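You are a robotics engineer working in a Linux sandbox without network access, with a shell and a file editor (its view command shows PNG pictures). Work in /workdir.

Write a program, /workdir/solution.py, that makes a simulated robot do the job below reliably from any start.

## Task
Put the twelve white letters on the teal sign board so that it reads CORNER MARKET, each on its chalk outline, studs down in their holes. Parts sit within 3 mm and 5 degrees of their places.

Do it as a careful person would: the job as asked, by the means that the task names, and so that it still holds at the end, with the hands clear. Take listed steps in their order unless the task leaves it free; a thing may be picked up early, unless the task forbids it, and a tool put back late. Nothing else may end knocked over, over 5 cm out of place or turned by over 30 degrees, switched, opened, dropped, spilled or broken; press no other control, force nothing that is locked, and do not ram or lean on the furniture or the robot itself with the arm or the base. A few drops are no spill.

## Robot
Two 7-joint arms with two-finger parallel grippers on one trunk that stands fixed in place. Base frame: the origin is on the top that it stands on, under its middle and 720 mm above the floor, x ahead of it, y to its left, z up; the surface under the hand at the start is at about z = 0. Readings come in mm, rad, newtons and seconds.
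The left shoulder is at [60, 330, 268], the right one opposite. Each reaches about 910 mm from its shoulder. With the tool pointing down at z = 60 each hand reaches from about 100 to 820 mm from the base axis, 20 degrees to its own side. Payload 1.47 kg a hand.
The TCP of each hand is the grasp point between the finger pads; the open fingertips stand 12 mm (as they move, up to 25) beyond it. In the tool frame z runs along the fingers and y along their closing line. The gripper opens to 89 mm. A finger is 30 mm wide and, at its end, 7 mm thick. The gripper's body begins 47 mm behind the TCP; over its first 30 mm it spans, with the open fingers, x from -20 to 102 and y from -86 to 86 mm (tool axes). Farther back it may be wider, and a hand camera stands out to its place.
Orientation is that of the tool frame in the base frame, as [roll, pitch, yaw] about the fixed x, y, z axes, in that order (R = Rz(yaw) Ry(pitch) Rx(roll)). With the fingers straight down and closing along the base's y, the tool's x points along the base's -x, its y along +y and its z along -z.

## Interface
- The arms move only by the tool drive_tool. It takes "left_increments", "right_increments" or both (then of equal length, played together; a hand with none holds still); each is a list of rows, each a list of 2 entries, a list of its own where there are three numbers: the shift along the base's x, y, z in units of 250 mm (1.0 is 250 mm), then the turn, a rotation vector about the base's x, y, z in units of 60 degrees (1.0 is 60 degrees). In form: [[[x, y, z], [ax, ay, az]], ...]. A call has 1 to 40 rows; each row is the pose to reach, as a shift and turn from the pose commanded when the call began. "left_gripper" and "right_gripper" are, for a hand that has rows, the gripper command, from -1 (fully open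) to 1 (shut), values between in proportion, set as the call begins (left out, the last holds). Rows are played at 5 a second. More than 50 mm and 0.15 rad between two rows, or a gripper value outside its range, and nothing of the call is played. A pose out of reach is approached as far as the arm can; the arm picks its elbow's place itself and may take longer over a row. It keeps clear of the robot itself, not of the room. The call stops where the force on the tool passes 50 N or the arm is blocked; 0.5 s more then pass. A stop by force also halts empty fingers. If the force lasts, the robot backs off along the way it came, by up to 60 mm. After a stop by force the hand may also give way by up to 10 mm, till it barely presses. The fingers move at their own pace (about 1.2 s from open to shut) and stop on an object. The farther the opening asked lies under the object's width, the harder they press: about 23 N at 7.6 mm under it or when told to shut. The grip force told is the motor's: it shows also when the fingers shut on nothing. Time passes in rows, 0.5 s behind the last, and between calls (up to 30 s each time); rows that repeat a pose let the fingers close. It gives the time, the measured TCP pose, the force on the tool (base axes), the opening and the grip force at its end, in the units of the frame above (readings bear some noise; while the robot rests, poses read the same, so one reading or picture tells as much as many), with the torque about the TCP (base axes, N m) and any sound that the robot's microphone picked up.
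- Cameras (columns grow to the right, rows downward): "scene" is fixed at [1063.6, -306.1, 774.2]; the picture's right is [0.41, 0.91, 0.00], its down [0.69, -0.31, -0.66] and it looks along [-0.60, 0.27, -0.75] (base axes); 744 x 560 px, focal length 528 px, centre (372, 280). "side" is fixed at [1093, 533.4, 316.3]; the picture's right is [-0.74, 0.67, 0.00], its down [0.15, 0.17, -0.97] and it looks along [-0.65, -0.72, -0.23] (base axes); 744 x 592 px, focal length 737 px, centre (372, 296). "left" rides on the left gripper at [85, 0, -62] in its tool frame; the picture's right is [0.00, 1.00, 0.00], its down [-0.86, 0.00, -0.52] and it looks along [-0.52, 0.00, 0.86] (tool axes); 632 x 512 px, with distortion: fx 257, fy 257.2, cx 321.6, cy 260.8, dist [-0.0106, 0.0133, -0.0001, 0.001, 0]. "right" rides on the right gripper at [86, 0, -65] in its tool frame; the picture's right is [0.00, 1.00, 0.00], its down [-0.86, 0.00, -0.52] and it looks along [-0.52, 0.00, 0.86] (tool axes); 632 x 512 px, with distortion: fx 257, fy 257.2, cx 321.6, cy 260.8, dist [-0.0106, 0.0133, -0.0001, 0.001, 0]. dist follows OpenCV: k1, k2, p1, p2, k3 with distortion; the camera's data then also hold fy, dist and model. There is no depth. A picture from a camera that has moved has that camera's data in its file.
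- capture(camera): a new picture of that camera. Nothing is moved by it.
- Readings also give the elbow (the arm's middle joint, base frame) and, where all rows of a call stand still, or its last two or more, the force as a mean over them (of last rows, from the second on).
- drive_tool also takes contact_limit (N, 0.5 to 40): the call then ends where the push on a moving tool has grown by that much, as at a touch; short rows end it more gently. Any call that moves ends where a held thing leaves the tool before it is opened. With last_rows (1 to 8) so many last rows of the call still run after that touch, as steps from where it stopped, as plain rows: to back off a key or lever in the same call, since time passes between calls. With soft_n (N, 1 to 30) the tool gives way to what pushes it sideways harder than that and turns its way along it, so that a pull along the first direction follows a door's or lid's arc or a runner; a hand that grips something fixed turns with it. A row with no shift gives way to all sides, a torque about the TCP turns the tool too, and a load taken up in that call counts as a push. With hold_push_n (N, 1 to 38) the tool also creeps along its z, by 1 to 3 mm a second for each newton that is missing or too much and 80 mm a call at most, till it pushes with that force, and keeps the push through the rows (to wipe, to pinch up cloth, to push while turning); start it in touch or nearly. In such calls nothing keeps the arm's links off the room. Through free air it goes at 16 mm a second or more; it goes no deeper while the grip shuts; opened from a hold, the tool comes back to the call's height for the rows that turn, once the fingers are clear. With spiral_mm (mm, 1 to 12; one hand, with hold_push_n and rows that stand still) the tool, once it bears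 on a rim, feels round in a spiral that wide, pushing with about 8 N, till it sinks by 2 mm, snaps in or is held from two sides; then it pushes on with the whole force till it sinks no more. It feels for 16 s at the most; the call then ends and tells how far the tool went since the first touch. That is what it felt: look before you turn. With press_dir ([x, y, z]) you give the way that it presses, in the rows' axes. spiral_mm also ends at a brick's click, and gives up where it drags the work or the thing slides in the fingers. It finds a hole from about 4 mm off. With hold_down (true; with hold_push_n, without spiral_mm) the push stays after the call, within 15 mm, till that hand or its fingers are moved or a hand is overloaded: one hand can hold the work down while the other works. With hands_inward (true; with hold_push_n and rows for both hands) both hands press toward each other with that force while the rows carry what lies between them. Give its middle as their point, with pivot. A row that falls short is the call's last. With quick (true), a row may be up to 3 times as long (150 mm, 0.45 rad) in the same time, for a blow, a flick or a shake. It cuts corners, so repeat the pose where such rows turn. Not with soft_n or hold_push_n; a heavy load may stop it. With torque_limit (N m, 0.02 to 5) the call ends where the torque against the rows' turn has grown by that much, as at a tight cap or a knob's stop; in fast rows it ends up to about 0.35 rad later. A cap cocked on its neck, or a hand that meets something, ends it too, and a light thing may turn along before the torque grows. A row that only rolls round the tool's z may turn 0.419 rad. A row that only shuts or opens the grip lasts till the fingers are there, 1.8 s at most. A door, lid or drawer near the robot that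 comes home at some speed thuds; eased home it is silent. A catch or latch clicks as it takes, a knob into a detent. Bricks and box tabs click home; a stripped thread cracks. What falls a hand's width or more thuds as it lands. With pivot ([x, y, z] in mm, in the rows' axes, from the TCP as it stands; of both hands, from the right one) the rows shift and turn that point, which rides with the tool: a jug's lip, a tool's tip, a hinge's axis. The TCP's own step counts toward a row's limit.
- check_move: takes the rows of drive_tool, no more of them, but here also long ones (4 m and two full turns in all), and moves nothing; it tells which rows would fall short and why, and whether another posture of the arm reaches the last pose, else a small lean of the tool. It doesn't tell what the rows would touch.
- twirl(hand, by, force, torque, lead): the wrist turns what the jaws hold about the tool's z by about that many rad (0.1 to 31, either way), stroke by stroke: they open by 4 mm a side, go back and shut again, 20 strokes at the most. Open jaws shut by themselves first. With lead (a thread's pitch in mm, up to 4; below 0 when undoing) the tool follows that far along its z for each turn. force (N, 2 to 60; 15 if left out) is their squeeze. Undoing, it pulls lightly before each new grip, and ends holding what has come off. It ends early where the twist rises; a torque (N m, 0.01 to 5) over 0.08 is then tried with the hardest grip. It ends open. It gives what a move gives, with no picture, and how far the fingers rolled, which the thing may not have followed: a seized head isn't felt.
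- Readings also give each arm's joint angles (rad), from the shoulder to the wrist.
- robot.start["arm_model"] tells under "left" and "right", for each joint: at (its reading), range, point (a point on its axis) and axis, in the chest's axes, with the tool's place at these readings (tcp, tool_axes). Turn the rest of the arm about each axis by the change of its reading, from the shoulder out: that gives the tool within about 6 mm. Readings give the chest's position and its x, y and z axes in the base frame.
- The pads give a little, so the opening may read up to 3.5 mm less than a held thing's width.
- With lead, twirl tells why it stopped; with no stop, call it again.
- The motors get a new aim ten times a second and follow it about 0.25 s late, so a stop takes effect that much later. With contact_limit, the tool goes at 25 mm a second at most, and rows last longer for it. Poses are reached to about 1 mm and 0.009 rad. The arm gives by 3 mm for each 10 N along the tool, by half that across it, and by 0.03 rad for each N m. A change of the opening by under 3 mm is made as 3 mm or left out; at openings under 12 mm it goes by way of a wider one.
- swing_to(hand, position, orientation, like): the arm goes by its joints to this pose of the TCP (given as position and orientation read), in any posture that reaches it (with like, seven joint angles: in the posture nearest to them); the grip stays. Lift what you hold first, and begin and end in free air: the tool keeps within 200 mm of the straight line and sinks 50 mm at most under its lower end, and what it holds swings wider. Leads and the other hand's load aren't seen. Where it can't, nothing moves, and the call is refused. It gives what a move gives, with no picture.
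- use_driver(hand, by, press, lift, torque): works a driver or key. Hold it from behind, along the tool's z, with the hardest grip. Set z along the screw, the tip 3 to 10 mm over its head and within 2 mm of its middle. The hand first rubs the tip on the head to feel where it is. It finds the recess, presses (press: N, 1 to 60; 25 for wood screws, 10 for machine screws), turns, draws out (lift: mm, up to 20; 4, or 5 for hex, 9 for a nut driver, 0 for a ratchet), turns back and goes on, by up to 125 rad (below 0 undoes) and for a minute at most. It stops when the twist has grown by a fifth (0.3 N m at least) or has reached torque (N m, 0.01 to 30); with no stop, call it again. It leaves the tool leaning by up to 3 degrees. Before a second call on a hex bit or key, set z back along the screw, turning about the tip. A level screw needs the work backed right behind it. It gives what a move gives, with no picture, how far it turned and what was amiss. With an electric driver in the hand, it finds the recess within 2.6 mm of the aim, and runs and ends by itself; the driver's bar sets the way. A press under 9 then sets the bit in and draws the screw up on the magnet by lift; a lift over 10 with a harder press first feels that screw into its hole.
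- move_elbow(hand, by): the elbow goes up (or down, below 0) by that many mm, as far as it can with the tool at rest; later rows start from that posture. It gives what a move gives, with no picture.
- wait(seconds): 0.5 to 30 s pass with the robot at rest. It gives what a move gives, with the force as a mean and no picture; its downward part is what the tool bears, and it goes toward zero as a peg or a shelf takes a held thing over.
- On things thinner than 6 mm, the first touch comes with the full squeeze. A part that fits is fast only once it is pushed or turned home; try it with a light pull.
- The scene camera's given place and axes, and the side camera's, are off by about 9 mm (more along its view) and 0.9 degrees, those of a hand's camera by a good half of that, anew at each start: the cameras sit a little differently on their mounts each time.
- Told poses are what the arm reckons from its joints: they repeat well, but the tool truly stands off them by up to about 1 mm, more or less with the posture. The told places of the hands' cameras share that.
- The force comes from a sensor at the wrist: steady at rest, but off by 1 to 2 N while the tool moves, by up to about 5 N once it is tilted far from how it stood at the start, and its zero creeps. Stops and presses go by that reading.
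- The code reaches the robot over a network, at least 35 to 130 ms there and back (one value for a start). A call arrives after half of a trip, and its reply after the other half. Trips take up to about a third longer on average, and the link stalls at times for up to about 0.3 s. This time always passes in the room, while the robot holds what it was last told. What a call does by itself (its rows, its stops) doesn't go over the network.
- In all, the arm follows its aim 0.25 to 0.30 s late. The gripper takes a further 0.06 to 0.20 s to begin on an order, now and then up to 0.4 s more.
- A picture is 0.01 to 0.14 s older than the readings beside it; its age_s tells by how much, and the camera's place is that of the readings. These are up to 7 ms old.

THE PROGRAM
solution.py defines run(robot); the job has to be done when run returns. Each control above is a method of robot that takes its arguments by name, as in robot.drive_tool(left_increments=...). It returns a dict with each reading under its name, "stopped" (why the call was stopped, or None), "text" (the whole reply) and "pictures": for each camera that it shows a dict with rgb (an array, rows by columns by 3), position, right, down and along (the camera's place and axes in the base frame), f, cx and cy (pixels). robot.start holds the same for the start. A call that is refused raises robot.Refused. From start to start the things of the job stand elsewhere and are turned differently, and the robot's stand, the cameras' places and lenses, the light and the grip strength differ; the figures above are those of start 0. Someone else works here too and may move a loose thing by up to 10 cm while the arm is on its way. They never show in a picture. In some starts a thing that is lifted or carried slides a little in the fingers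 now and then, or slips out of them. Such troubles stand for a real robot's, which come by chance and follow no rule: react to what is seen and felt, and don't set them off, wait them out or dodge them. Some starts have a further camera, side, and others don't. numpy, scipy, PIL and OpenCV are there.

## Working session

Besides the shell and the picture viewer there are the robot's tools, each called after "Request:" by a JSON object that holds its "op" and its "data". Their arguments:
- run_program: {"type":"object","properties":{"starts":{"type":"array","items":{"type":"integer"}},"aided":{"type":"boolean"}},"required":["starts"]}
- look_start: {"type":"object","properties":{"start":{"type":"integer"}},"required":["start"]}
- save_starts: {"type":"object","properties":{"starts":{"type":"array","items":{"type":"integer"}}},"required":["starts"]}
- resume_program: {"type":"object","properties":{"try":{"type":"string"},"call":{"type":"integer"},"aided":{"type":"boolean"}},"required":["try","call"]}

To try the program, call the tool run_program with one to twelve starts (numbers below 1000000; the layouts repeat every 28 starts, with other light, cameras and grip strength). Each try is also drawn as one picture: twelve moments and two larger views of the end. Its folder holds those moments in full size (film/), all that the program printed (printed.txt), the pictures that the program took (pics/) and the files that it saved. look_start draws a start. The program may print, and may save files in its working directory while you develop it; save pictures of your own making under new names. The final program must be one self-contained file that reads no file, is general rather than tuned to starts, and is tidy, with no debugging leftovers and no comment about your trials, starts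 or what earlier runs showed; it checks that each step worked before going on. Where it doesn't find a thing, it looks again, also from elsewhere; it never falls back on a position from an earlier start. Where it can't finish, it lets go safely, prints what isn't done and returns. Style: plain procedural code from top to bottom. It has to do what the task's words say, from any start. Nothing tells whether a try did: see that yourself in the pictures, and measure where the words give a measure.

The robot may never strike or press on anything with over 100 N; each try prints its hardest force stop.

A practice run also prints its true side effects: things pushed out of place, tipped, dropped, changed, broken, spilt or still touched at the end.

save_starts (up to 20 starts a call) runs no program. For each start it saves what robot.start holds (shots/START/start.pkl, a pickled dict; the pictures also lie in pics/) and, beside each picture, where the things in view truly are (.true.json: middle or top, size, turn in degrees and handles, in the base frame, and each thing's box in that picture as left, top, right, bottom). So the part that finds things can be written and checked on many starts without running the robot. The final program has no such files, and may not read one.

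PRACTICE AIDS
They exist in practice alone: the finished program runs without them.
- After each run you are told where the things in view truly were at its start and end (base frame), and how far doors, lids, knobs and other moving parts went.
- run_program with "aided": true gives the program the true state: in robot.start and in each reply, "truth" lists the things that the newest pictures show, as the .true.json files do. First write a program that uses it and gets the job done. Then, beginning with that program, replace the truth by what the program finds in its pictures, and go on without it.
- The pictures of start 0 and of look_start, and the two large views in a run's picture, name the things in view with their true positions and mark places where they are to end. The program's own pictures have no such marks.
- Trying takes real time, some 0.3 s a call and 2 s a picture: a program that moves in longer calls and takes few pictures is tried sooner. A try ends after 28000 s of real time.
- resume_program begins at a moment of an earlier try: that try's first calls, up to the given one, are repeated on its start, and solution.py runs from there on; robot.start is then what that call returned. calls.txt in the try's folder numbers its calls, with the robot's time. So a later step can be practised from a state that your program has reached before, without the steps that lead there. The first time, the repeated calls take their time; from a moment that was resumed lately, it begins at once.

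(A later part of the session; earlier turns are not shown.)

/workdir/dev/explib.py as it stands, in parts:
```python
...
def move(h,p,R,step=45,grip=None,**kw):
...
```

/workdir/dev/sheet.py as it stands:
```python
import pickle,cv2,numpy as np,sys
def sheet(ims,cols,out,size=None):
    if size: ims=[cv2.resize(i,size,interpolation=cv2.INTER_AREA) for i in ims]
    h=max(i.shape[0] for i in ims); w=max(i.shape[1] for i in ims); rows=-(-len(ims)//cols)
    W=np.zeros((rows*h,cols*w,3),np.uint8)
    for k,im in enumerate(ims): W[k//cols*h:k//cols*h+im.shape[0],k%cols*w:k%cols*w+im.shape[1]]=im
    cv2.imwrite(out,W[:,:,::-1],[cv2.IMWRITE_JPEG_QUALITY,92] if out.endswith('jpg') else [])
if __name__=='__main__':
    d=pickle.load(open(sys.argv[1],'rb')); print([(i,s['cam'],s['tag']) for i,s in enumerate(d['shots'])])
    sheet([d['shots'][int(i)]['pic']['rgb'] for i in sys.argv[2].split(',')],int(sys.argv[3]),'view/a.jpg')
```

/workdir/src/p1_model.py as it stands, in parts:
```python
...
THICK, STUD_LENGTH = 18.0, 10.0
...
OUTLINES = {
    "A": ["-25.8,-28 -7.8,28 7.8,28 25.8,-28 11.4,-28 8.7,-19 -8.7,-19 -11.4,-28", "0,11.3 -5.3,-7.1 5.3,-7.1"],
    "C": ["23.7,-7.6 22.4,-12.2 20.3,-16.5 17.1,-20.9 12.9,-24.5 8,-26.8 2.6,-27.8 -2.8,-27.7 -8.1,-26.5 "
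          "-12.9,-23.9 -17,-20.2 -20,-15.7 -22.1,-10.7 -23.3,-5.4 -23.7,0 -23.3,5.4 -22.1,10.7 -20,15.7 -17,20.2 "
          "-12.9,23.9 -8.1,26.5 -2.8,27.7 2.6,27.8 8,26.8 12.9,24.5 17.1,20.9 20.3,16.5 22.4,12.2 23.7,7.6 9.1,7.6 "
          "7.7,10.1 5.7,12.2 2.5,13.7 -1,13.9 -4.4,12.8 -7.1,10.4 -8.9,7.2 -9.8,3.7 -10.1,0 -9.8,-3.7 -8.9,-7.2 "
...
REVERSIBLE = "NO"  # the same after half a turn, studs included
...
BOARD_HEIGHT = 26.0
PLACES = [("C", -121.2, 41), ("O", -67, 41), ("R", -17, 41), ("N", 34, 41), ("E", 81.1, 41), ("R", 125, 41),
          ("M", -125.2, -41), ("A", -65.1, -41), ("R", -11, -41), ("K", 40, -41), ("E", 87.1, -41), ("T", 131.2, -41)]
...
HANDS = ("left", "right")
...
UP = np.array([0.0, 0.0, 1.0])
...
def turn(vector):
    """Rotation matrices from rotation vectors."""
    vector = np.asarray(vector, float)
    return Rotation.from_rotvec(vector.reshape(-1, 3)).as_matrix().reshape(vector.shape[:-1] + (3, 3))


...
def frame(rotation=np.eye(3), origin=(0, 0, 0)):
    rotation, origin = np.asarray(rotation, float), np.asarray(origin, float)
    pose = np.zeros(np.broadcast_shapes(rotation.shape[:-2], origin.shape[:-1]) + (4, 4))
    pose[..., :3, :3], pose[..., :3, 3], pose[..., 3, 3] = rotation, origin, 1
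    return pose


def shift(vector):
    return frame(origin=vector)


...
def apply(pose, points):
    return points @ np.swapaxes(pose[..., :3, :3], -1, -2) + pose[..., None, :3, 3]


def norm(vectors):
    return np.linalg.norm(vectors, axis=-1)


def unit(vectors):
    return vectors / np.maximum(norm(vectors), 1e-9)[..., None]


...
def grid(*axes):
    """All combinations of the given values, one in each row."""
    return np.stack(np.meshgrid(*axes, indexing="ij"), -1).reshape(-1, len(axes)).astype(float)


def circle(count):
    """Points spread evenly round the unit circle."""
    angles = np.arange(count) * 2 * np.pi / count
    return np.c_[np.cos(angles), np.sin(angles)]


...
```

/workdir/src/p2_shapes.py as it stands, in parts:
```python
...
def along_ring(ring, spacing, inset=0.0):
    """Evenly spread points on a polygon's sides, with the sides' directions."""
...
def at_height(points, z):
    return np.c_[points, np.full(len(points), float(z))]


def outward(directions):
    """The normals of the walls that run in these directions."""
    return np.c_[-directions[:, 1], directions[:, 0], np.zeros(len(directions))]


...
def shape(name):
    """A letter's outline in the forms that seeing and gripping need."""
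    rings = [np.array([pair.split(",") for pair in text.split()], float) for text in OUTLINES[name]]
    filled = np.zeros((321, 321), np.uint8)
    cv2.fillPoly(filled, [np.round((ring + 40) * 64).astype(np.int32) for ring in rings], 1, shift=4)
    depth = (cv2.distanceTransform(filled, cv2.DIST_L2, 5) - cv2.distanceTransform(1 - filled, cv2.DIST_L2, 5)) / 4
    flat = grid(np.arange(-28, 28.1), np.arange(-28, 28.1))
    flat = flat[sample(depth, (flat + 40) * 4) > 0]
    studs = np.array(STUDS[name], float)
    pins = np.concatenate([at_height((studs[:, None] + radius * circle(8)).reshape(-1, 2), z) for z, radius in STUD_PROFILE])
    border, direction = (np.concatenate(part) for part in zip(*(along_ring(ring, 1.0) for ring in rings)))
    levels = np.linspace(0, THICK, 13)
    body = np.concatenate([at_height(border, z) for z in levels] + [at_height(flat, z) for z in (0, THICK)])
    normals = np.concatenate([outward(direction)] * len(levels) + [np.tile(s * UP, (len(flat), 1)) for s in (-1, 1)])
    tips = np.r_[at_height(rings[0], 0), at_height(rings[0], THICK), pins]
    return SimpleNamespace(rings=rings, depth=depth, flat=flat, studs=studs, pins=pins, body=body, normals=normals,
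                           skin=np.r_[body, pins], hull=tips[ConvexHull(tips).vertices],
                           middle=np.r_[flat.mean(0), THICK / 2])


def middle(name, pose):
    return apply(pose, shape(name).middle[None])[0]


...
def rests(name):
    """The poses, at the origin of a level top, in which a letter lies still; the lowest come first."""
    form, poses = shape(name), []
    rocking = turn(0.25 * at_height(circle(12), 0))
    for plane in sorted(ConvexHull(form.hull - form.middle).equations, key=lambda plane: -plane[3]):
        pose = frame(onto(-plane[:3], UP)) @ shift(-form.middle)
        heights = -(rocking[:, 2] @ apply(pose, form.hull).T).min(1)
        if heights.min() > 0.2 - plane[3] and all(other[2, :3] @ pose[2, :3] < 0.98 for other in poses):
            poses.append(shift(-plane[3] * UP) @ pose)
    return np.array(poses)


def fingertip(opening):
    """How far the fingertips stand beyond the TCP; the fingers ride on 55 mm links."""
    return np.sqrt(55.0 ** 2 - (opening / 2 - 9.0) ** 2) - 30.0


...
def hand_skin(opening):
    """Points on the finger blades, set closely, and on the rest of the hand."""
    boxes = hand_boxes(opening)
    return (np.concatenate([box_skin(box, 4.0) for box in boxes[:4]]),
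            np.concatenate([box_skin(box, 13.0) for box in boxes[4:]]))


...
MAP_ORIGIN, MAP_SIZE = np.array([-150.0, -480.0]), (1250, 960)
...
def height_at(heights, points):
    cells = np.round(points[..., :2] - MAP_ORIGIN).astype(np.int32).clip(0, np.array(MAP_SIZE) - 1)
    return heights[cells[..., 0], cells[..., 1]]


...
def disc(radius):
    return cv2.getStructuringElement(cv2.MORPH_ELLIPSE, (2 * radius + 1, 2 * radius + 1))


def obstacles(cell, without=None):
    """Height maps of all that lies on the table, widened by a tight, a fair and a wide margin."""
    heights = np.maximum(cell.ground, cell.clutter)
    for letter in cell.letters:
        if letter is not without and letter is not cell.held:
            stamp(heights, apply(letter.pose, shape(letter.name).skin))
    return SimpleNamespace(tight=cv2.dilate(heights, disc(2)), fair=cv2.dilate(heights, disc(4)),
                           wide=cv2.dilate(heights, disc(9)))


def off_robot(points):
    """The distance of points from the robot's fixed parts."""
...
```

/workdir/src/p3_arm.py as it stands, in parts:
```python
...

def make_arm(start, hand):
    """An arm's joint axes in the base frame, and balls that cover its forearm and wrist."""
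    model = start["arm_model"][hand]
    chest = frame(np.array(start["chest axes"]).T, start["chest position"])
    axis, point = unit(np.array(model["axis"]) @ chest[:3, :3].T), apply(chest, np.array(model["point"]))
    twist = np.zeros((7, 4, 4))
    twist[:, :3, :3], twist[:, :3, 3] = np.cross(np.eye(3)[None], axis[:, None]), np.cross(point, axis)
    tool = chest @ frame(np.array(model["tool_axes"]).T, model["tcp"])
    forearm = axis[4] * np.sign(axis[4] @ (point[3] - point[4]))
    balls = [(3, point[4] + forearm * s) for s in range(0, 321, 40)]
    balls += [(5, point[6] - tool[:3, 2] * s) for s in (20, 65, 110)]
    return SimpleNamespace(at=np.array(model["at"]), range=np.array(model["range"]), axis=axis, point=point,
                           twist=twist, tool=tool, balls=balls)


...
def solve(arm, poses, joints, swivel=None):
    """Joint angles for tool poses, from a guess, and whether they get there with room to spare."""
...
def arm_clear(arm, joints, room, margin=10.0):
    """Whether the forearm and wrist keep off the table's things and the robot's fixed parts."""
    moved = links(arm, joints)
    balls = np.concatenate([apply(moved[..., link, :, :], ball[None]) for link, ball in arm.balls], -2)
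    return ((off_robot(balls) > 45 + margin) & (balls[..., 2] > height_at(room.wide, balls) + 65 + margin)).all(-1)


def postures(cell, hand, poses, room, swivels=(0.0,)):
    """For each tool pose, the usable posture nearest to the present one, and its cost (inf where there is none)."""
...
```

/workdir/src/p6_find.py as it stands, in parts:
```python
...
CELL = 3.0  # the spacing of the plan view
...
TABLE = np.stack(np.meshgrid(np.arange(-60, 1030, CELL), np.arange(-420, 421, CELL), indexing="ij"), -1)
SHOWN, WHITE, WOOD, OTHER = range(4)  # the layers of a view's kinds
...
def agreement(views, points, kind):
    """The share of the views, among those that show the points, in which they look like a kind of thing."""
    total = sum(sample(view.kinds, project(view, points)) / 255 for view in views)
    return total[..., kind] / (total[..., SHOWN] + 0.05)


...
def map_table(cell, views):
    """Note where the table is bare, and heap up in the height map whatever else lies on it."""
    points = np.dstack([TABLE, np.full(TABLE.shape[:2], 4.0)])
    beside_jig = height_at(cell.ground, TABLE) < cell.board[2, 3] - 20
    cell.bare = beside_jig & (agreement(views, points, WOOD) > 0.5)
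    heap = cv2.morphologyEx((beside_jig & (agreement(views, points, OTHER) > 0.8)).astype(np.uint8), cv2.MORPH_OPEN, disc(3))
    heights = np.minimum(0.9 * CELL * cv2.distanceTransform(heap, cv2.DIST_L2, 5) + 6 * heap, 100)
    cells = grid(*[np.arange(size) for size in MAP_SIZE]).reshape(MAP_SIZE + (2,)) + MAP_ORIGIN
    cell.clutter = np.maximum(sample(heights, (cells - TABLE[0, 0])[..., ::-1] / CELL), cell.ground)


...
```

View /workdir/view/a.jpg

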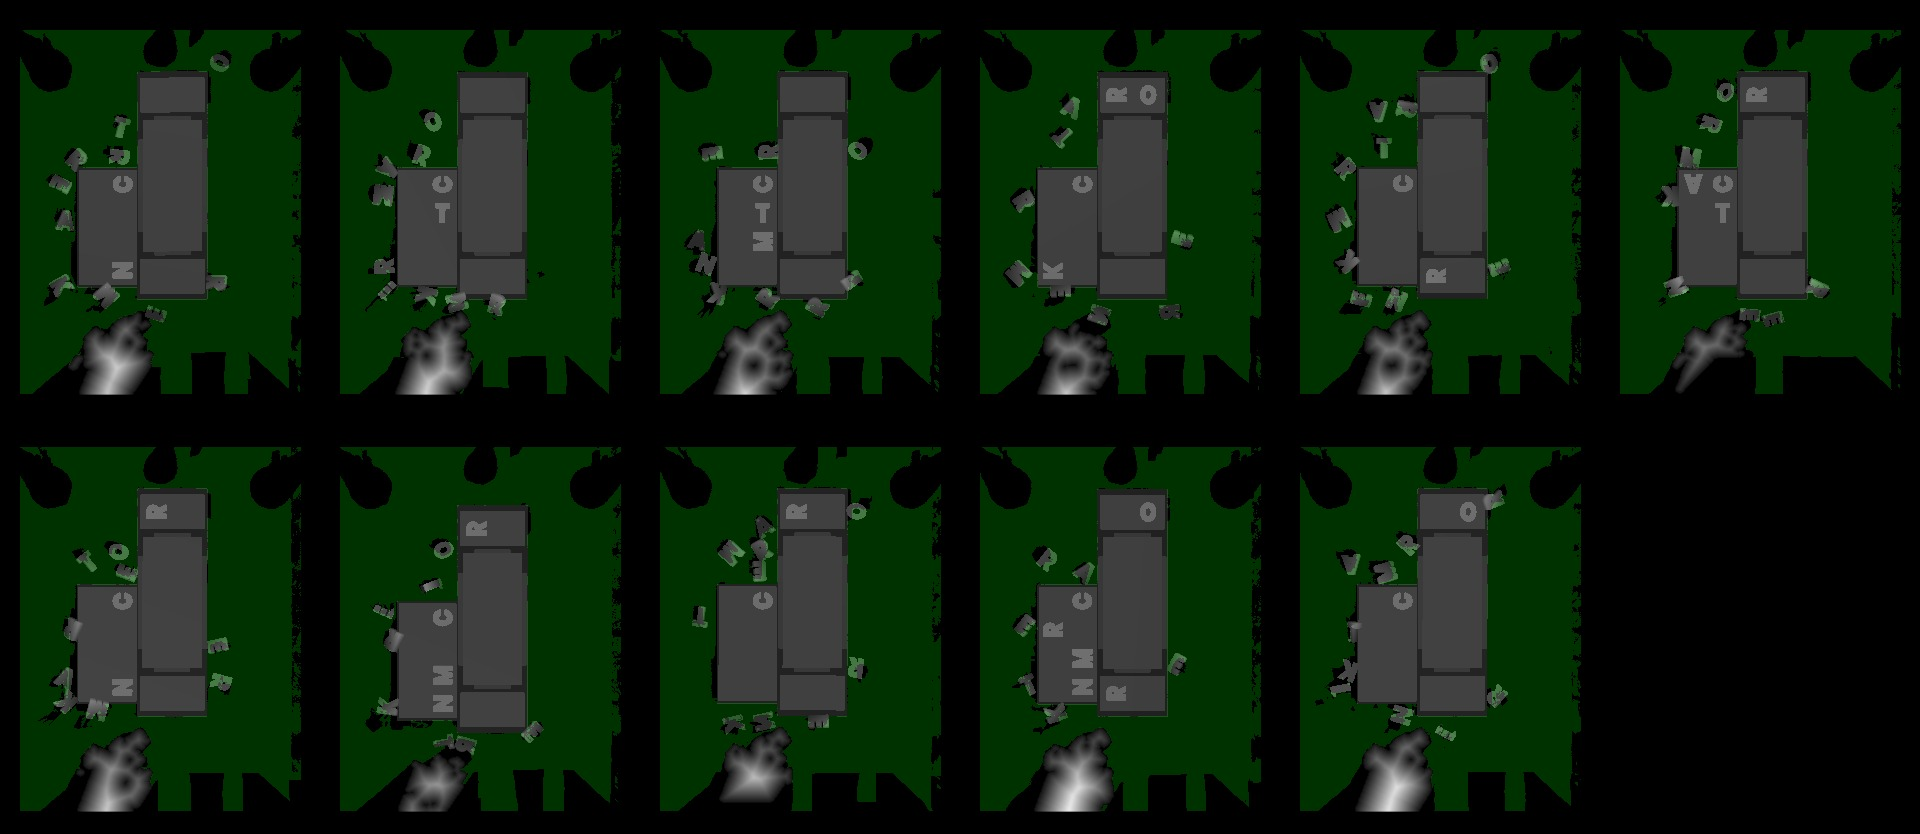

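```bash
cd /workdir; python3 - <<'E'
s=open('src/p2_shapes.py').read()
s=s.replace("at_height(circle(12), 0))","at_height(circle(90), 0))")
s=s.replace('''    heights = np.maximum(cell.ground, cell.clutter)
''','''    heights = cell.clutter.copy()
''')
open('src/p2_shapes.py','w').write(s)
s=open('src/p6_find.py').read()
a=s.index("    heap = cv2.morphologyEx"); b=s.index("    heights = np.minimum(0.9")
s=s[:a]+'''    heap = (beside_jig & (agreement(views, points, OTHER) > 0.7)).astype(np.uint8)
    heap = cv2.morphologyEx(heap, cv2.MORPH_OPEN, disc(3))
    heap |= cv2.dilate(heap, disc(30)) & (agreement(views, points, SHOWN) < 0.5)
    heap = cv2.morphologyEx(heap, cv2.MORPH_CLOSE, disc(7))
'''+s[b:]
open('src/p6_find.py','w').write(s)
E
cat > src/p7_plan.py <<'E'


# ---------------------------------------------------------------- choosing grips and where to set a letter down

PLAY = 4.0  # the gap between an open finger and the letter
REGRIP = 3.0  # the cost of setting a letter down and taking it anew
BACK_OFF, LIFT = 50.0, 60.0


def contacts(points, across, pads, side):
    """For each place of a pad: how far out it meets the points, the span of what it touches, and whether that is safe."""
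    beside, behind = np.abs(points[:, 0] - pads[:, :1]), pads[:, 1:] - points[:, 2]
    out = side * points[:, 1]
    outmost = np.where((beside < 16.5) & (behind > -1.5), out, -99).max(1)
    touched = (beside < 13.5) & (behind > 1.5) & (behind < 32) & (out > outmost[:, None] - 0.4)
    low, high = (sign * np.where(touched[..., None], sign * across, -99).max(1) for sign in (-1, 1))
    return outmost, low, high


@lru_cache(None)
def grips(name):
    """The ways to hold a letter: the tool's poses in its frame, the widths, and costs that grow as the hold gets worse."""
    form = shape(name)
    sides = np.concatenate([np.roll(ring, -1, 0) - ring for ring in form.rings[:1]])
    closings = np.r_[at_height(circle(24)[:12], 0), outward(unit(sides[norm(sides) > 20])), [UP]]
    closings = closings[[i for i in range(len(closings)) if not (np.abs(closings[:i] @ closings[i]) > 0.9995).any()]]
    pads = grid(np.arange(-18, 19, 4.5), np.arange(-10.5, 22, 3.5))
    found = []
    for closing in closings:
        start = np.array([1.0, 0, 0]) if closing[2] else -UP
        points = np.r_[form.body[np.abs(form.normals @ closing) > 0.2][::2], form.pins] - (0, 0, THICK / 2)
        across = points @ np.c_[start, np.cross(closing, start)]
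        across[-len(form.pins):] = np.nan
        for approach in turn(np.outer(np.arange(24) * np.pi / 12, closing)) @ start:
            axes = np.c_[np.cross(closing, approach), closing, approach]
            (right, low, high), (left, other_low, other_high) = (contacts(points @ axes, across, pads, s) for s in (1, -1))
            width, overlap = right + left, np.minimum(high, other_high) - np.maximum(low, other_low)
            spread = np.minimum(norm(high - low), norm(other_high - other_low))
            depth = pads[:, 1] - ((form.hull - (0, 0, THICK / 2)) @ approach).min()
            good = ((high >= low).all(1) & (other_high >= other_low).all(1) & (spread > 5) & (depth < 52)
                    & (overlap[:, 0] > 3) & (overlap[:, 1] > -0.15 * width) & (width > 10) & (width < 88 - 2 * PLAY))
            cost = (np.clip(8 - overlap[:, 1], 0, 20) / 10 + np.clip(12 - overlap[:, 0], 0, 9) / 12
                    + np.clip(22 - spread, 0, 20) / 30 + np.abs(pads[:, 0]) / 60)[good]
            origins = np.c_[pads[good, 0], (right - left)[good] / 2, pads[good, 1] - fingertip(width[good])] @ axes.T
            for rolled in (axes, axes * [-1, -1, 1]):
                found.append((frame(rolled, origins + (0, 0, THICK / 2)), width[good], cost, np.full(len(cost), len(found))))
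    return SimpleNamespace(**dict(zip(("poses", "widths", "costs", "kinds"), map(np.concatenate, zip(*found)))))


def lean_of(poses):
    return np.arccos(np.clip(-poses[..., 2, 2], -1, 1))


def crowding(poses, widths, room):
    """The cost of having the hand at these poses, open and shut on such widths: inf where it would touch anything."""
    costs = np.where(lean_of(poses) < 1.2, lean_of(poses) ** 2, np.inf)
    for width in np.unique(np.round(widths / 2) * 2):
        blades, rest = hand_skin(width + 2 * PLAY)
        blades = np.r_[blades, hand_skin(width)[0]]
        checks = (blades[::11], room.tight, 1.8, 0), (rest, room.wide, 6, 14), (blades, room.tight, 1.8, 0), (blades, room.fair, -99, 3)
        for points, heights, least, ample in checks:
            some = np.nonzero(np.isfinite(costs) & (np.round(widths / 2) * 2 == width))[0]
            points = apply(poses[some].astype(np.float32), points.astype(np.float32))
            gaps = (points[..., 2] - height_at(heights, points)).min(1)
            costs[some] += np.where(gaps < least, np.inf, np.clip(ample - gaps, 0, 8) / 12)
    return costs


@lru_cache(None)
def level_top(height):
    heights = np.full(MAP_SIZE, height, np.float32)
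    return SimpleNamespace(tight=heights, fair=heights, wide=heights)


def resting_costs(name, options):
    """The cost of each grip for each of a letter's rests on a bare top."""
    return np.array([crowding(rest @ options.poses, options.widths, level_top(0)) for rest in rests(name)])


@lru_cache(None)
def routes(name):
    """For each rest of a letter: the cost of all that it takes to get it onto the board, and the grip to begin with."""
    options, resting = grips(name), resting_costs(name, grips(name))
    upright = (np.abs(options.poses[:, 1, 1]) > 0.999) & (lean_of(options.poses) < 0.3)
    onward = np.where(upright, crowding(options.poses, options.widths, level_top(0)), np.inf)
    for _ in range(3):
        totals = REGRIP + resting + options.costs + onward
        ahead = totals.min(1) + rests(name)[:, 2] @ np.r_[shape(name).middle, 1] / 15
        onward = np.minimum(onward, (resting + ahead[:, None]).min(0))
    return SimpleNamespace(resting=resting, ahead=ahead, first=totals.argmin(1))


def place_poses(cell, hand, name):
    """The empty places on the board for a letter, each with the poses that fill it."""
    taken = [letter.place for letter in cell.letters]
    return [(i, cell.boards[hand] @ frame(turn(spin * UP), (x, y, 0))) for i, (wanted, x, y) in enumerate(PLACES)
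            if wanted == name and i not in taken for spin in (0, np.pi)[:1 + (name in REVERSIBLE)]]


def fits_in(name, pose, room):
    """Whether nothing lies where a letter's body is to go."""
    points = apply(pose, at_height(shape(name).flat, 0))
    return (height_at(room.tight, points) < points[:, 2] + 4).all()


def reach(cell, hand, poses, room, swivels=(0.0,)):
    """Postures for tool poses from which the hand can also back off and rise, with their costs (inf for none)."""
    joints, costs = postures(cell, hand, poses, room, swivels)
    some = np.nonzero(np.isfinite(costs))[0]
    if len(some):
        further = np.stack([poses[some] @ shift(-BACK_OFF * UP), shift(LIFT * UP) @ poses[some]])
        others, reached = solve(cell.arms[hand], further, np.stack([joints[some]] * 2))
        near_robot = off_robot(apply(poses[some], hand_skin(66)[1][::3])).min(1) < 12
        costs[some[~(reached & arm_clear(cell.arms[hand], others, room)).all(0) | near_robot]] = np.inf
    return joints, 0.15 * costs


def free_spots(cell, hand, room, near):
    """Spots of bare table that are wide enough to turn a letter over in, and well within the hand's reach."""
    free = (cell.bare & (height_at(room.tight, TABLE) < cell.board[2, 3] - 20)).astype(np.uint8)
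    free = cv2.morphologyEx(free, cv2.MORPH_CLOSE, disc(2))
    width = cv2.distanceTransform(np.pad(free, 1), cv2.DIST_L2, 5)[1:-1, 1:-1] * CELL
    distance = norm(TABLE - cell.arms[hand].point[0, :2])
    worth = np.minimum(width, 95) / 40 - np.abs(distance - 480) / 200 - norm(TABLE - near) / 600
    worth[(width < 58) | (np.abs(TABLE[..., 1]) > 315) | (distance > 760)] = -np.inf
    spots, costs = [], []
    while np.isfinite(worth.max()) and len(spots) < 12:
        spots.append(TABLE.reshape(-1, 2)[worth.argmax()])
        costs.append(2.4 - worth.max())
        worth[norm(TABLE - spots[-1]) < 60] = -np.inf
    return np.array(spots).reshape(-1, 2), np.array(costs)


def stopover(cell, hand, letter, rest, grip, width, room):
    """The best pose on the table for a letter in the given rest, to be set down with this grip and taken up again."""
    options, first = grips(letter.name), routes(letter.name).first[rest]
    spots, costs = free_spots(cell, hand, room, letter.pose[:2, 3])
    spins = turn(np.outer(np.arange(12) * np.pi / 6, UP))
    poses = frame(spins, at_height(spots, cell.boards[hand][2, 3] - BOARD_HEIGHT)[:, None]).reshape(-1, 4, 4)
    poses, costs = poses @ rests(letter.name)[rest], np.repeat(costs, len(spins))
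    costs += crowding(poses @ grip, np.full(len(poses), width), room)
    costs += crowding(poses @ options.poses[first], np.full(len(poses), options.widths[first]), room)
    poses, costs = poses[np.isfinite(costs)], costs[np.isfinite(costs)]
    costs += reach(cell, hand, poses @ grip, room)[1]
    costs += np.min([reach(cell, taker, poses @ options.poses[first], room)[1] + 0.5 * (taker != hand) for taker in HANDS], 0)
    return poses[costs.argmin()] if np.isfinite(costs).any() else None


def best_move(cell, hand, letter, options, costs, resting, room, swivels=None):
    """The cheapest of the grips with a pose to carry the letter to; with swivels, one that can also pick it up."""
    some = np.isfinite(costs)
    goals = [(place, pose) for place, pose in place_poses(cell, hand, letter.name) if fits_in(letter.name, pose, room)]
    onward = np.full((len(goals), len(costs)), np.inf)
    for row, (_, pose) in zip(onward, goals):
        steep = some & (lean_of(options.poses) < 0.83)
        row[steep] = crowding(pose @ options.poses[steep], options.widths[steep], room) + 2 * lean_of(options.poses[steep]) ** 2
    totals = costs + np.r_[onward, resting + routes(letter.name).ahead[:, None]]
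    goal, grip = np.unravel_index(np.argsort(totals, None)[:np.isfinite(totals).sum()], totals.shape)
    keep = np.sort(np.unique(goal * 9999 + options.kinds[grip], return_index=True)[1])[:700]
    goal, grip, totals = goal[keep], grip[keep], totals[goal[keep], grip[keep]]
    if swivels:
        distinct_grips, index = np.unique(grip, return_inverse=True)
        totals += reach(cell, hand, letter.pose @ options.poses[distinct_grips], room, swivels)[1][index]
    direct = np.nonzero((goal < len(goals)) & np.isfinite(totals))[0]
    if len(direct):
        totals[direct] += reach(cell, hand, np.array([goals[i][1] for i in goal[direct]]) @ options.poses[grip[direct]], room)[1]
    for i in np.argsort(totals)[:min(8, np.isfinite(totals).sum())]:
        pose, width = options.poses[grip[i]], options.widths[grip[i]]
        place, target = goals[goal[i]] if goal[i] < len(goals) else (
            None, stopover(cell, hand, letter, goal[i] - len(goals), pose, width, room))
        if target is not None:
            return SimpleNamespace(hand=hand, grip=pose, width=width, place=place, target=target, cost=totals[i])
    return None


def plan_pick(cell, letter, hands):
    """The best way for one of the hands to take a letter, with where it is to go, or None."""
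    room, options = obstacles(cell, without=letter), grips(letter.name)
    costs = options.costs + crowding(letter.pose @ options.poses, options.widths, room)
    for swivels in ((0.0,), SWIVELS):
        moves = [best_move(cell, hand, letter, options, costs, routes(letter.name).resting, room, swivels) for hand in hands]
        if any(moves):
            return min(filter(None, moves), key=lambda move: move.cost + 0.4 * (move.hand in cell.parked))
    return None
E
python3 - <<'E'
s=open('/workdir/src/p3_arm.py').read()
s=s.replace('''def make_arm(start, hand):''','''SWIVELS = (0.0, -0.8, 0.8, -1.6, 1.6)  # settings of the third joint, which swings the elbow aside


def make_arm(start, hand):''')
open('/workdir/src/p3_arm.py','w').write(s)
E
cat > dev/t7.py <<'E'
exec(open('/workdir/dev/lib.py').read())
for n in OUTLINES:
    t0=time.time(); g=grips(n); t1=time.time(); r=routes(n); t2=time.time()
    print(n,len(g.poses),'%.1f %.1f s'%(t1-t0,t2-t1))
    for p,a,f in zip(rests(n),r.ahead,r.first):
        G=g.poses[f]; print('   rest',int(np.degrees(np.arccos(p[2,2].clip(-1,1)))),int(np.degrees(np.arctan2(-p[2,1],-p[2,0]))),'ahead %.1f'%a,'close',G[:3,1],'appr',G[:3,2],'lean %.0f'%np.degrees(lean_of(p@G)),'w %.1f c %.2f'%(g.widths[f],g.costs[f]),'tip',G[:3,3]+G[:3,2]*fingertip(g.widths[f]))
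E
python3 dev/t7.py
```

```text
A 13708 9.4 1.1 s
   rest 179 -135 ahead 18.6 close [ 0.95 -0.31 -0.  ] appr [0.15 0.48 0.87] lean 30 w 48.6 c 1.07 tip [ 6.2  -7.92  8.22]
   rest 13 -26 ahead 4.4 close [0. 1. 0.] appr [ 0.  0. -1.] lean 14 w 56.0 c 0.09 tip [0. 0. 2.]
   rest 89 17 ahead 11.7 close [-0. -1. -0.] appr [ 0.97 -0.   -0.26] lean 23 w 56.0 c 1.86 tip [-2.22  0.   14.25]
   rest 89 162 ahead 17.3 close [-0. -0. -1.] appr [-0.5   0.87  0.  ] lean 42 w 18.0 c 0.00 tip [ 5.25 -9.09  9.  ]
   rest 89 -89 ahead 18.2 close [-0. -0. -1.] appr [ 0.71 -0.71  0.  ] lean 45 w 18.0 c 0.00 tip [-7.42  7.42  9.  ]
   rest 89 89 ahead 12.4 close [-0.95  0.31  0.  ] appr [ 0.15  0.48 -0.87] lean 62 w 48.6 c 1.42 tip [ 5.66 -9.59 12.81]
C 29014 7.2 1.6 s
   rest 179 -135 ahead 16.4 close [-0. -1. -0.] appr [-0.87  0.    0.5 ] lean 60 w 55.6 c 0.86 tip [-4.5   0.01  1.21]
   rest 21 160 ahead 4.9 close [0. 1. 0.] appr [ 0.  0. -1.] lean 22 w 55.6 c 0.57 tip [4.5  0.01 2.  ]
   rest 24 -19 ahead 5.1 close [0. 1. 0.] appr [ 0.  0. -1.] lean 24 w 55.6 c 0.57 tip [-4.5   0.01  2.  ]
   rest 89 175 ahead 10.6 close [0. 1. 0.] appr [-0.87  0.   -0.5 ] lean 30 w 55.6 c 0.48 tip [-5.28  0.01 11.15]
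   rest 89 0 ahead 11.0 close [-0. -1. -0.] appr [ 0.87 -0.   -0.5 ] lean 30 w 55.6 c 0.48 tip [ 5.28  0.01 11.15]
E 12728 7.6 1.1 s
   rest 179 -135 ahead 14.2 close [0. 1. 0.] appr [-0.5   0.    0.87] lean 30 w 56.0 c 0.12 tip [ 1.75 -0.    5.97]
   rest 89 179 ahead 9.1 close [0. 1. 0.] appr [-0.87  0.   -0.5 ] lean 30 w 56.0 c 0.00 tip [0. 0. 9.]
   rest 21 -154 ahead 4.4 close [0. 1. 0.] appr [-0.26  0.   -0.97] lean 10 w 56.0 c 0.07 tip [-5.25  0.    6.78]
   rest 89 0 ahead 9.4 close [-0. -1. -0.] appr [ 0.87 -0.   -0.5 ] lean 30 w 56.0 c 0.00 tip [0. 0. 9.]
   rest 21 25 ahead 4.4 close [0. 1. 0.] appr [ 0.26 -0.   -0.97] lean 10 w 56.0 c 0.07 tip [ 5.25 -0.    6.78]
   rest 89 89 ahead 10.6 close [1. 0. 0.] appr [ 0.    0.87 -0.5 ] lean 30 w 31.6 c 0.15 tip [ 0.   -9.09 14.25]
   rest 89 -89 ahead 10.5 close [-1. -0. -0.] appr [ 0.   -0.87 -0.5 ] lean 30 w 31.6 c 0.15 tip [ 0.    9.09 14.25]
K 11348 10.3 0.9 s
   rest 179 -135 ahead 14.7 close [0. 1. 0.] appr [-0.5   0.    0.87] lean 30 w 56.0 c 0.20 tip [-3.9   0.    6.75]
   rest 17 -146 ahead 4.4 close [0. 1. 0.] appr [-0.26  0.   -0.97] lean 10 w 56.0 c 0.07 tip [-5.25  0.    6.78]
   rest 89 179 ahead 9.6 close [0. 1. 0.] appr [-0.87  0.   -0.5 ] lean 30 w 56.0 c 0.02 tip [ 3.03 -0.   10.75]
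   rest 89 0 ahead 13.6 close [ 0.26 -0.97 -0.  ] appr [ 0.68  0.18 -0.71] lean 47 w 57.4 c 2.01 tip [-11.32   1.25  13.24]
   rest 89 -89 ahead 11.6 close [-1. -0. -0.] appr [ 0.   -0.87 -0.5 ] lean 30 w 44.4 c 1.22 tip [-0.59 11.34 10.35]
   rest 89 89 ahead 12.9 close [0.83 0.55 0.  ] appr [-0.48  0.72 -0.5 ] lean 44 w 37.8 c 1.91 tip [-11.9   -9.72  20.29]
M 13200 12.0 1.2 s
   rest 179 -135 ahead 15.4 close [1. 0. 0.] appr [ 0.   -0.71  0.71] lean 45 w 52.2 c 0.09 tip [ 0.   10.61  4.76]
   rest 15 -42 ahead 4.6 close [0. 1. 0.] appr [ 0.  0. -1.] lean 15 w 56.0 c 0.21 tip [0. 0. 2.]
   rest 15 137 ahead 4.6 close [0. 1. 0.] appr [ 0.  0. -1.] lean 15 w 56.0 c 0.21 tip [0. 0. 2.]
   rest 89 179 ahead 10.5 close [0. 1. 0.] appr [-0.87  0.   -0.5 ] lean 30 w 56.0 c 0.05 tip [ 3.03 -0.   10.75]
   rest 89 0 ahead 10.4 close [-0. -1. -0.] appr [ 0.87 -0.   -0.5 ] lean 30 w 56.0 c 0.01 tip [-3.03  0.   10.75]
   rest 89 -89 ahead 10.5 close [1. 0. 0.] appr [ 0.   -0.71 -0.71] lean 45 w 52.2 c 0.00 tip [ 0.    2.47 11.47]
   rest 89 89 ahead 10.6 close [-1. -0. -0.] appr [ 0.    0.71 -0.71] lean 45 w 52.2 c 0.00 tip [ 0.   -2.47 11.47]
N 14252 8.2 1.4 s
   rest 179 -135 ahead 15.2 close [-0. -1. -0.] appr [-0.87  0.    0.5 ] lean 60 w 56.0 c 0.25 tip [ 3.81 -0.    1.6 ]
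   rest 16 141 ahead 4.4 close [0. 1. 0.] appr [ 0.  0. -1.] lean 16 w 56.0 c 0.12 tip [0.  0.  5.5]
   rest 16 -38 ahead 4.4 close [0. 1. 0.] appr [ 0.  0. -1.] lean 16 w 56.0 c 0.12 tip [0.  0.  5.5]
   rest 89 179 ahead 10.0 close [-0. -1. -0.] appr [-0.71  0.   -0.71] lean 45 w 56.0 c 0.06 tip [0. 0. 9.]
   rest 89 0 ahead 10.0 close [0. 1. 0.] appr [ 0.71 -0.   -0.71] lean 45 w 56.0 c 0.06 tip [0. 0. 9.]
   rest 89 -89 ahead 10.3 close [1. 0. 0.] appr [ 0.   -0.71 -0.71] lean 45 w 45.6 c 0.00 tip [ 0.    2.47 11.47]
   rest 89 89 ahead 10.3 close [-1. -0. -0.] appr [ 0.    0.71 -0.71] lean 45 w 45.6 c 0.00 tip [ 0.   -2.47 11.47]
O 27708 6.7 1.2 s
   rest 179 -135 ahead 16.7 close [-0. -1. -0.] appr [ 0.5  -0.    0.87] lean 30 w 55.7 c 1.16 tip [ 3.9  -0.    6.75]
   rest 25 0 ahead 5.0 close [0. 1. 0.] appr [ 0.  0. -1.] lean 25 w 55.7 c 0.54 tip [0. 0. 2.]
   rest 25 179 ahead 5.0 close [0. 1. 0.] appr [ 0.  0. -1.] lean 25 w 55.7 c 0.54 tip [0. 0. 2.]
   rest 89 -3 ahead 10.5 close [-0. -1. -0.] appr [ 0.87 -0.   -0.5 ] lean 30 w 55.7 c 0.40 tip [ 6.06 -0.    5.5 ]
   rest 89 -176 ahead 10.5 close [0. 1. 0.] appr [-0.87  0.   -0.5 ] lean 30 w 55.7 c 0.40 tip [-6.06  0.    5.5 ]
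R 13688 8.6 1.1 s
   rest 179 -135 ahead 14.8 close [-0. -1. -0.] appr [ 0.5  -0.    0.87] lean 30 w 56.0 c 0.12 tip [-1.75  0.    5.97]
   rest 89 179 ahead 9.7 close [-0. -1. -0.] appr [-0.71  0.   -0.71] lean 45 w 56.0 c 0.13 tip [-5.66  0.    9.71]
   rest 21 30 ahead 4.4 close [0. 1. 0.] appr [ 0.26 -0.   -0.97] lean 12 w 56.0 c 0.07 tip [-4.35  0.    7.84]
   rest 18 -149 ahead 4.5 close [0. 1. 0.] appr [ 0.  0. -1.] lean 19 w 56.0 c 0.00 tip [0. 0. 2.]
   rest 89 0 ahead 9.7 close [0. 1. 0.] appr [ 0.71 -0.   -0.71] lean 45 w 56.0 c 0.00 tip [0. 0. 9.]
   rest 89 89 ahead 11.5 close [1. 0. 0.] appr [ 0.    0.71 -0.71] lean 45 w 40.0 c 1.29 tip [ -0.11 -13.79  10.06]
   rest 89 -89 ahead 10.9 close [1. 0. 0.] appr [ 0.   -0.71 -0.71] lean 45 w 39.8 c 0.32 tip [-0.21  0.    9.  ]
T 12860 6.0 1.0 s
   rest 179 -135 ahead 15.0 close [-1. -0. -0.] appr [0.   0.71 0.71] lean 45 w 13.6 c 0.09 tip [  0.   -10.61   4.76]
   rest 16 20 ahead 4.4 close [0. 1. 0.] appr [ 0.26 -0.   -0.97] lean 6 w 56.0 c 0.25 tip [ 5.25 -0.    6.78]
   rest 89 -163 ahead 16.4 close [0. 0. 1.] appr [-0.5  -0.87  0.  ] lean 43 w 18.0 c 0.00 tip [5.25 9.09 9.  ]
   rest 89 -16 ahead 9.9 close [-0. -1. -0.] appr [ 0.97 -0.   -0.26] lean 22 w 12.4 c 0.18 tip [-10.14  21.8   11.72]
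   rest 89 89 ahead 10.0 close [1. 0. 0.] appr [ 0.    0.87 -0.5 ] lean 30 w 13.6 c 0.00 tip [ 0.   -9.09 14.25]
   rest 89 -89 ahead 11.4 close [1. 0. 0.] appr [ 0.   -0.5  -0.87] lean 60 w 13.6 c 0.15 tip [ 0.   -9.54 10.47]
```

```bash
cd /workdir; python3 - <<'E'
s=open('src/p7_plan.py').read()
a=s.index('def contacts'); b=s.index('def lean_of')
s=s[:a]+'''def contacts(name, axes, pads, side):
    """For each place of a pad: how far out it meets the letter, and the corners of the patch that it touches."""
    form, closing = shape(name), axes[:, 1]
    walls = form.walls[form.wall_normals @ closing * side > 0.2]
    points = at_height(form.flat[::5], THICK * (side > 0)) if closing[2] else walls
    points = (np.r_[points, form.pins[::3]] - (0, 0, THICK / 2)).astype(np.float32)
    across = (points @ (np.eye(3)[:, :2] if closing[2] else np.c_[UP, np.cross(UP, closing)])).T.astype(np.float32)
    x, out, z = (points @ axes * (1, side, 1)).T.astype(np.float32)
    beside, behind = np.abs(x - pads[:, :1]), pads[:, 1:] - z
    outmost = np.where((beside < 16.5) & (behind > -1.5), out, -99).max(1)
    touched = (beside < 13.5) & (behind > 1.5) & (behind < 32) & (out > outmost[:, None] - 0.4)
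    touched[:, -len(form.pins[::3]):] = False
    low, high = (sign * np.where(touched, sign * across[:, None], -99).max(2).T for sign in (-1, 1))
    return outmost, low, high


@lru_cache(None)
def grips(name):
    """The ways to hold a letter: the tool's poses in its frame, the widths, and costs that grow as the hold gets worse."""
    form = shape(name)
    sides = np.roll(form.rings[0], -1, 0) - form.rings[0]
    closings = np.r_[at_height(circle(24)[:12], 0), outward(unit(sides[norm(sides) > 20])), [UP]]
    closings = closings[[i for i in range(len(closings)) if not (np.abs(closings[:i] @ closings[i]) > 0.9995).any()]]
    pads = grid(np.arange(-18, 19, 4.5), np.arange(-10.5, 22, 3.5)).astype(np.float32)
    found = []
    for closing in closings:
        for approach in turn(np.outer(np.arange(24) * np.pi / 12, closing)) @ ((1, 0, 0) if closing[2] else UP):
            axes = np.c_[np.cross(closing, approach), closing, approach]
            (right, low, high), (left, other_low, other_high) = (contacts(name, axes, pads, side) for side in (1, -1))
            width, overlap = right + left, np.minimum(high, other_high) - np.maximum(low, other_low)
            spread = np.minimum(norm(high - low), norm(other_high - other_low))
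            depth = pads[:, 1] - ((form.hull - (0, 0, THICK / 2)) @ approach).min()
            good = ((spread > 5) & (depth < 52) & (overlap[:, 0] > 3) & (overlap[:, 1] > -0.15 * width)
                    & (width > 10) & (width < 88 - 2 * PLAY))
            cost = (np.clip(8 - overlap[:, 1], 0, 20) / 10 + np.clip(12 - overlap[:, 0], 0, 9) / 12
                    + np.clip(22 - spread, 0, 20) / 30 + np.abs(pads[:, 0]) / 60)[good]
            origins = np.c_[pads[good, 0], (right - left)[good] / 2, pads[good, 1] - fingertip(width[good])] @ axes.T
            for rolled in (axes, axes * [-1, -1, 1]):
                found.append((frame(rolled, origins + (0, 0, THICK / 2)), width[good], cost, np.full(len(cost), len(found))))
    return SimpleNamespace(**dict(zip(("poses", "widths", "costs", "kinds"), map(np.concatenate, zip(*found)))))


'''+s[b:]
open('src/p7_plan.py','w').write(s)
s=open('src/p2_shapes.py').read()
a=s.index('    border, direction = '); b=s.index('def middle(name')
s=s[:a]+'''    border, direction = (np.concatenate(part) for part in zip(*(along_ring(ring, 1.0) for ring in rings)))
    levels = np.linspace(0, THICK, 13)
    walls, wall_normals = np.concatenate([at_height(border, z) for z in levels]), np.tile(outward(direction), (13, 1))
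    body = np.r_[walls, at_height(flat, 0), at_height(flat, THICK)]
    normals = np.r_[wall_normals, np.repeat([-UP, UP], len(flat), 0)]
    sparse = np.isin(walls[:, 2], levels[::2])
    tips = np.r_[at_height(rings[0], 0), at_height(rings[0], THICK), pins]
    return SimpleNamespace(rings=rings, depth=depth, flat=flat, pins=pins, body=body, normals=normals,
                           walls=walls[sparse], wall_normals=wall_normals[sparse], skin=np.r_[body, pins],
                           hull=tips[ConvexHull(tips).vertices], middle=np.r_[flat.mean(0), THICK / 2])


'''+s[b:]
open('src/p2_shapes.py','w').write(s)
E
python3 dev/t7.py | grep -v "rest 1[0-9] \|rest 2" | cut -c1-130 | head -40
```

```text
A 13436 4.2 0.9 s
   rest 179 -135 ahead 18.7 close [ 0.95 -0.31 -0.  ] appr [0.15 0.48 0.87] lean 30 w 48.8 c 1.15 tip [ 6.29 -7.95  8.22]
   rest 89 17 ahead 11.4 close [-0. -1. -0.] appr [ 0.97 -0.   -0.26] lean 23 w 56.0 c 1.55 tip [-2.22  0.   14.25]
   rest 89 162 ahead 17.4 close [-0. -0. -1.] appr [-0.5   0.87  0.  ] lean 42 w 18.0 c 0.00 tip [ 5.25 -9.09  9.  ]
   rest 89 -89 ahead 17.9 close [-0. -0. -1.] appr [ 0.71 -0.71  0.  ] lean 45 w 18.0 c 0.00 tip [-7.42  7.42  9.  ]
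   rest 89 89 ahead 12.5 close [-0.95  0.31  0.  ] appr [ 0.15  0.48 -0.87] lean 62 w 48.8 c 1.50 tip [ 5.76 -9.62 12.81]
C 28298 3.3 1.3 s
   rest 179 -135 ahead 15.8 close [0. 1. 0.] appr [-0.5   0.    0.87] lean 30 w 55.6 c 0.71 tip [-3.9   0.    6.75]
   rest 89 175 ahead 10.1 close [-0. -1. -0.] appr [-0.71  0.   -0.71] lean 45 w 55.6 c 0.22 tip [-2.47  0.    6.53]
   rest 89 0 ahead 10.6 close [0. 1. 0.] appr [ 0.71 -0.   -0.71] lean 45 w 55.6 c 0.20 tip [ 8.13 -0.    7.23]
E 12362 3.4 0.9 s
   rest 179 -135 ahead 14.2 close [0. 1. 0.] appr [-0.5   0.    0.87] lean 30 w 56.0 c 0.08 tip [ 5.65 -0.    8.22]
   rest 89 179 ahead 9.1 close [0. 1. 0.] appr [-0.87  0.   -0.5 ] lean 30 w 56.0 c 0.00 tip [ 3.03 -0.   10.75]
   rest 89 0 ahead 9.4 close [-0. -1. -0.] appr [ 0.87 -0.   -0.5 ] lean 30 w 56.0 c 0.00 tip [-3.03  0.   10.75]
   rest 89 89 ahead 10.6 close [-1. -0. -0.] appr [ 0.    0.71 -0.71] lean 45 w 31.6 c 0.18 tip [ 0.   -8.13 10.77]
   rest 89 -89 ahead 10.5 close [1. 0. 0.] appr [ 0.   -0.71 -0.71] lean 45 w 31.6 c 0.18 tip [ 0.    8.13 10.77]
K 11424 4.8 0.8 s
   rest 179 -135 ahead 14.7 close [-0. -1. -0.] appr [-0.87  0.    0.5 ] lean 60 w 56.0 c 0.18 tip [ 3.81 -0.    1.6 ]
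   rest 89 179 ahead 9.6 close [0. 1. 0.] appr [-0.87  0.   -0.5 ] lean 30 w 56.0 c 0.03 tip [ 6.06 -0.   12.5 ]
   rest 89 0 ahead 13.6 close [ 0.26 -0.97 -0.  ] appr [ 0.68  0.18 -0.71] lean 47 w 57.4 c 2.01 tip [-11.32   1.25  13.24]
   rest 89 -89 ahead 11.5 close [1. 0. 0.] appr [ 0.   -0.71 -0.71] lean 45 w 44.4 c 1.17 tip [-0.59 16.97  6.88]
   rest 89 89 ahead 13.5 close [-1. -0. -0.] appr [ 0.    0.5  -0.87] lean 60 w 45.3 c 1.99 tip [ -0.14 -13.04  13.59]
M 12898 6.4 1.2 s
   rest 179 -135 ahead 15.4 close [1. 0. 0.] appr [ 0.   -0.71  0.71] lean 45 w 52.2 c 0.08 tip [ 0.   10.61  4.76]
   rest 89 179 ahead 10.4 close [-0. -1. -0.] appr [-0.71  0.   -0.71] lean 45 w 56.0 c 0.05 tip [0. 0. 9.]
   rest 89 0 ahead 10.4 close [0. 1. 0.] appr [ 0.71 -0.   -0.71] lean 45 w 56.0 c 0.05 tip [0. 0. 9.]
   rest 89 -89 ahead 10.5 close [1. 0. 0.] appr [ 0.   -0.71 -0.71] lean 45 w 52.2 c 0.00 tip [ 0.    4.95 13.95]
   rest 89 89 ahead 10.6 close [-1. -0. -0.] appr [ 0.    0.71 -0.71] lean 45 w 52.2 c 0.00 tip [ 0.   -4.95 13.95]
N 12720 4.3 1.2 s
   rest 179 -135 ahead 15.2 close [-0. -1. -0.] appr [-0.87  0.    0.5 ] lean 60 w 56.0 c 0.23 tip [ 3.81 -0.    1.6 ]
   rest 89 179 ahead 10.0 close [-0. -1. -0.] appr [-0.71  0.   -0.71] lean 45 w 56.0 c 0.08 tip [-5.66  0.    9.71]
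   rest 89 0 ahead 10.0 close [0. 1. 0.] appr [ 0.71 -0.   -0.71] lean 45 w 56.0 c 0.08 tip [ 5.66 -0.    9.71]
   rest 89 -89 ahead 10.4 close [1. 0. 0.] appr [ 0.   -0.71 -0.71] lean 45 w 45.6 c 0.00 tip [ 0.    4.95 13.95]
   rest 89 89 ahead 10.4 close [-1. -0. -0.] appr [ 0.    0.71 -0.71] lean 45 w 45.6 c 0.00 tip [ 0.   -4.95 13.95]
O 27444 3.2 1.1 s
   rest 179 -135 ahead 15.7 close [0. 1. 0.] appr [ 0.87 -0.    0.5 ] lean 60 w 55.7 c 0.64 tip [ 4.5  -0.    1.21]
   rest 89 -3 ahead 10.1 close [0. 1. 0.] appr [ 0.87 -0.   -0.5 ] lean 30 w 55.7 c 0.19 tip [ 3.03 -0.    7.25]
   rest 89 -176 ahead 10.1 close [0. 1. 0.] appr [-0.87  0.   -0.5 ] lean 30 w 55.7 c 0.19 tip [-3.03  0.    7.25]
R 14470 4.0 1.0 s
   rest 179 -135 ahead 14.9 close [0. 1. 0.] appr [ 0.87 -0.    0.5 ] lean 60 w 56.0 c 0.23 tip [-3.81  0.    1.6 ]
```

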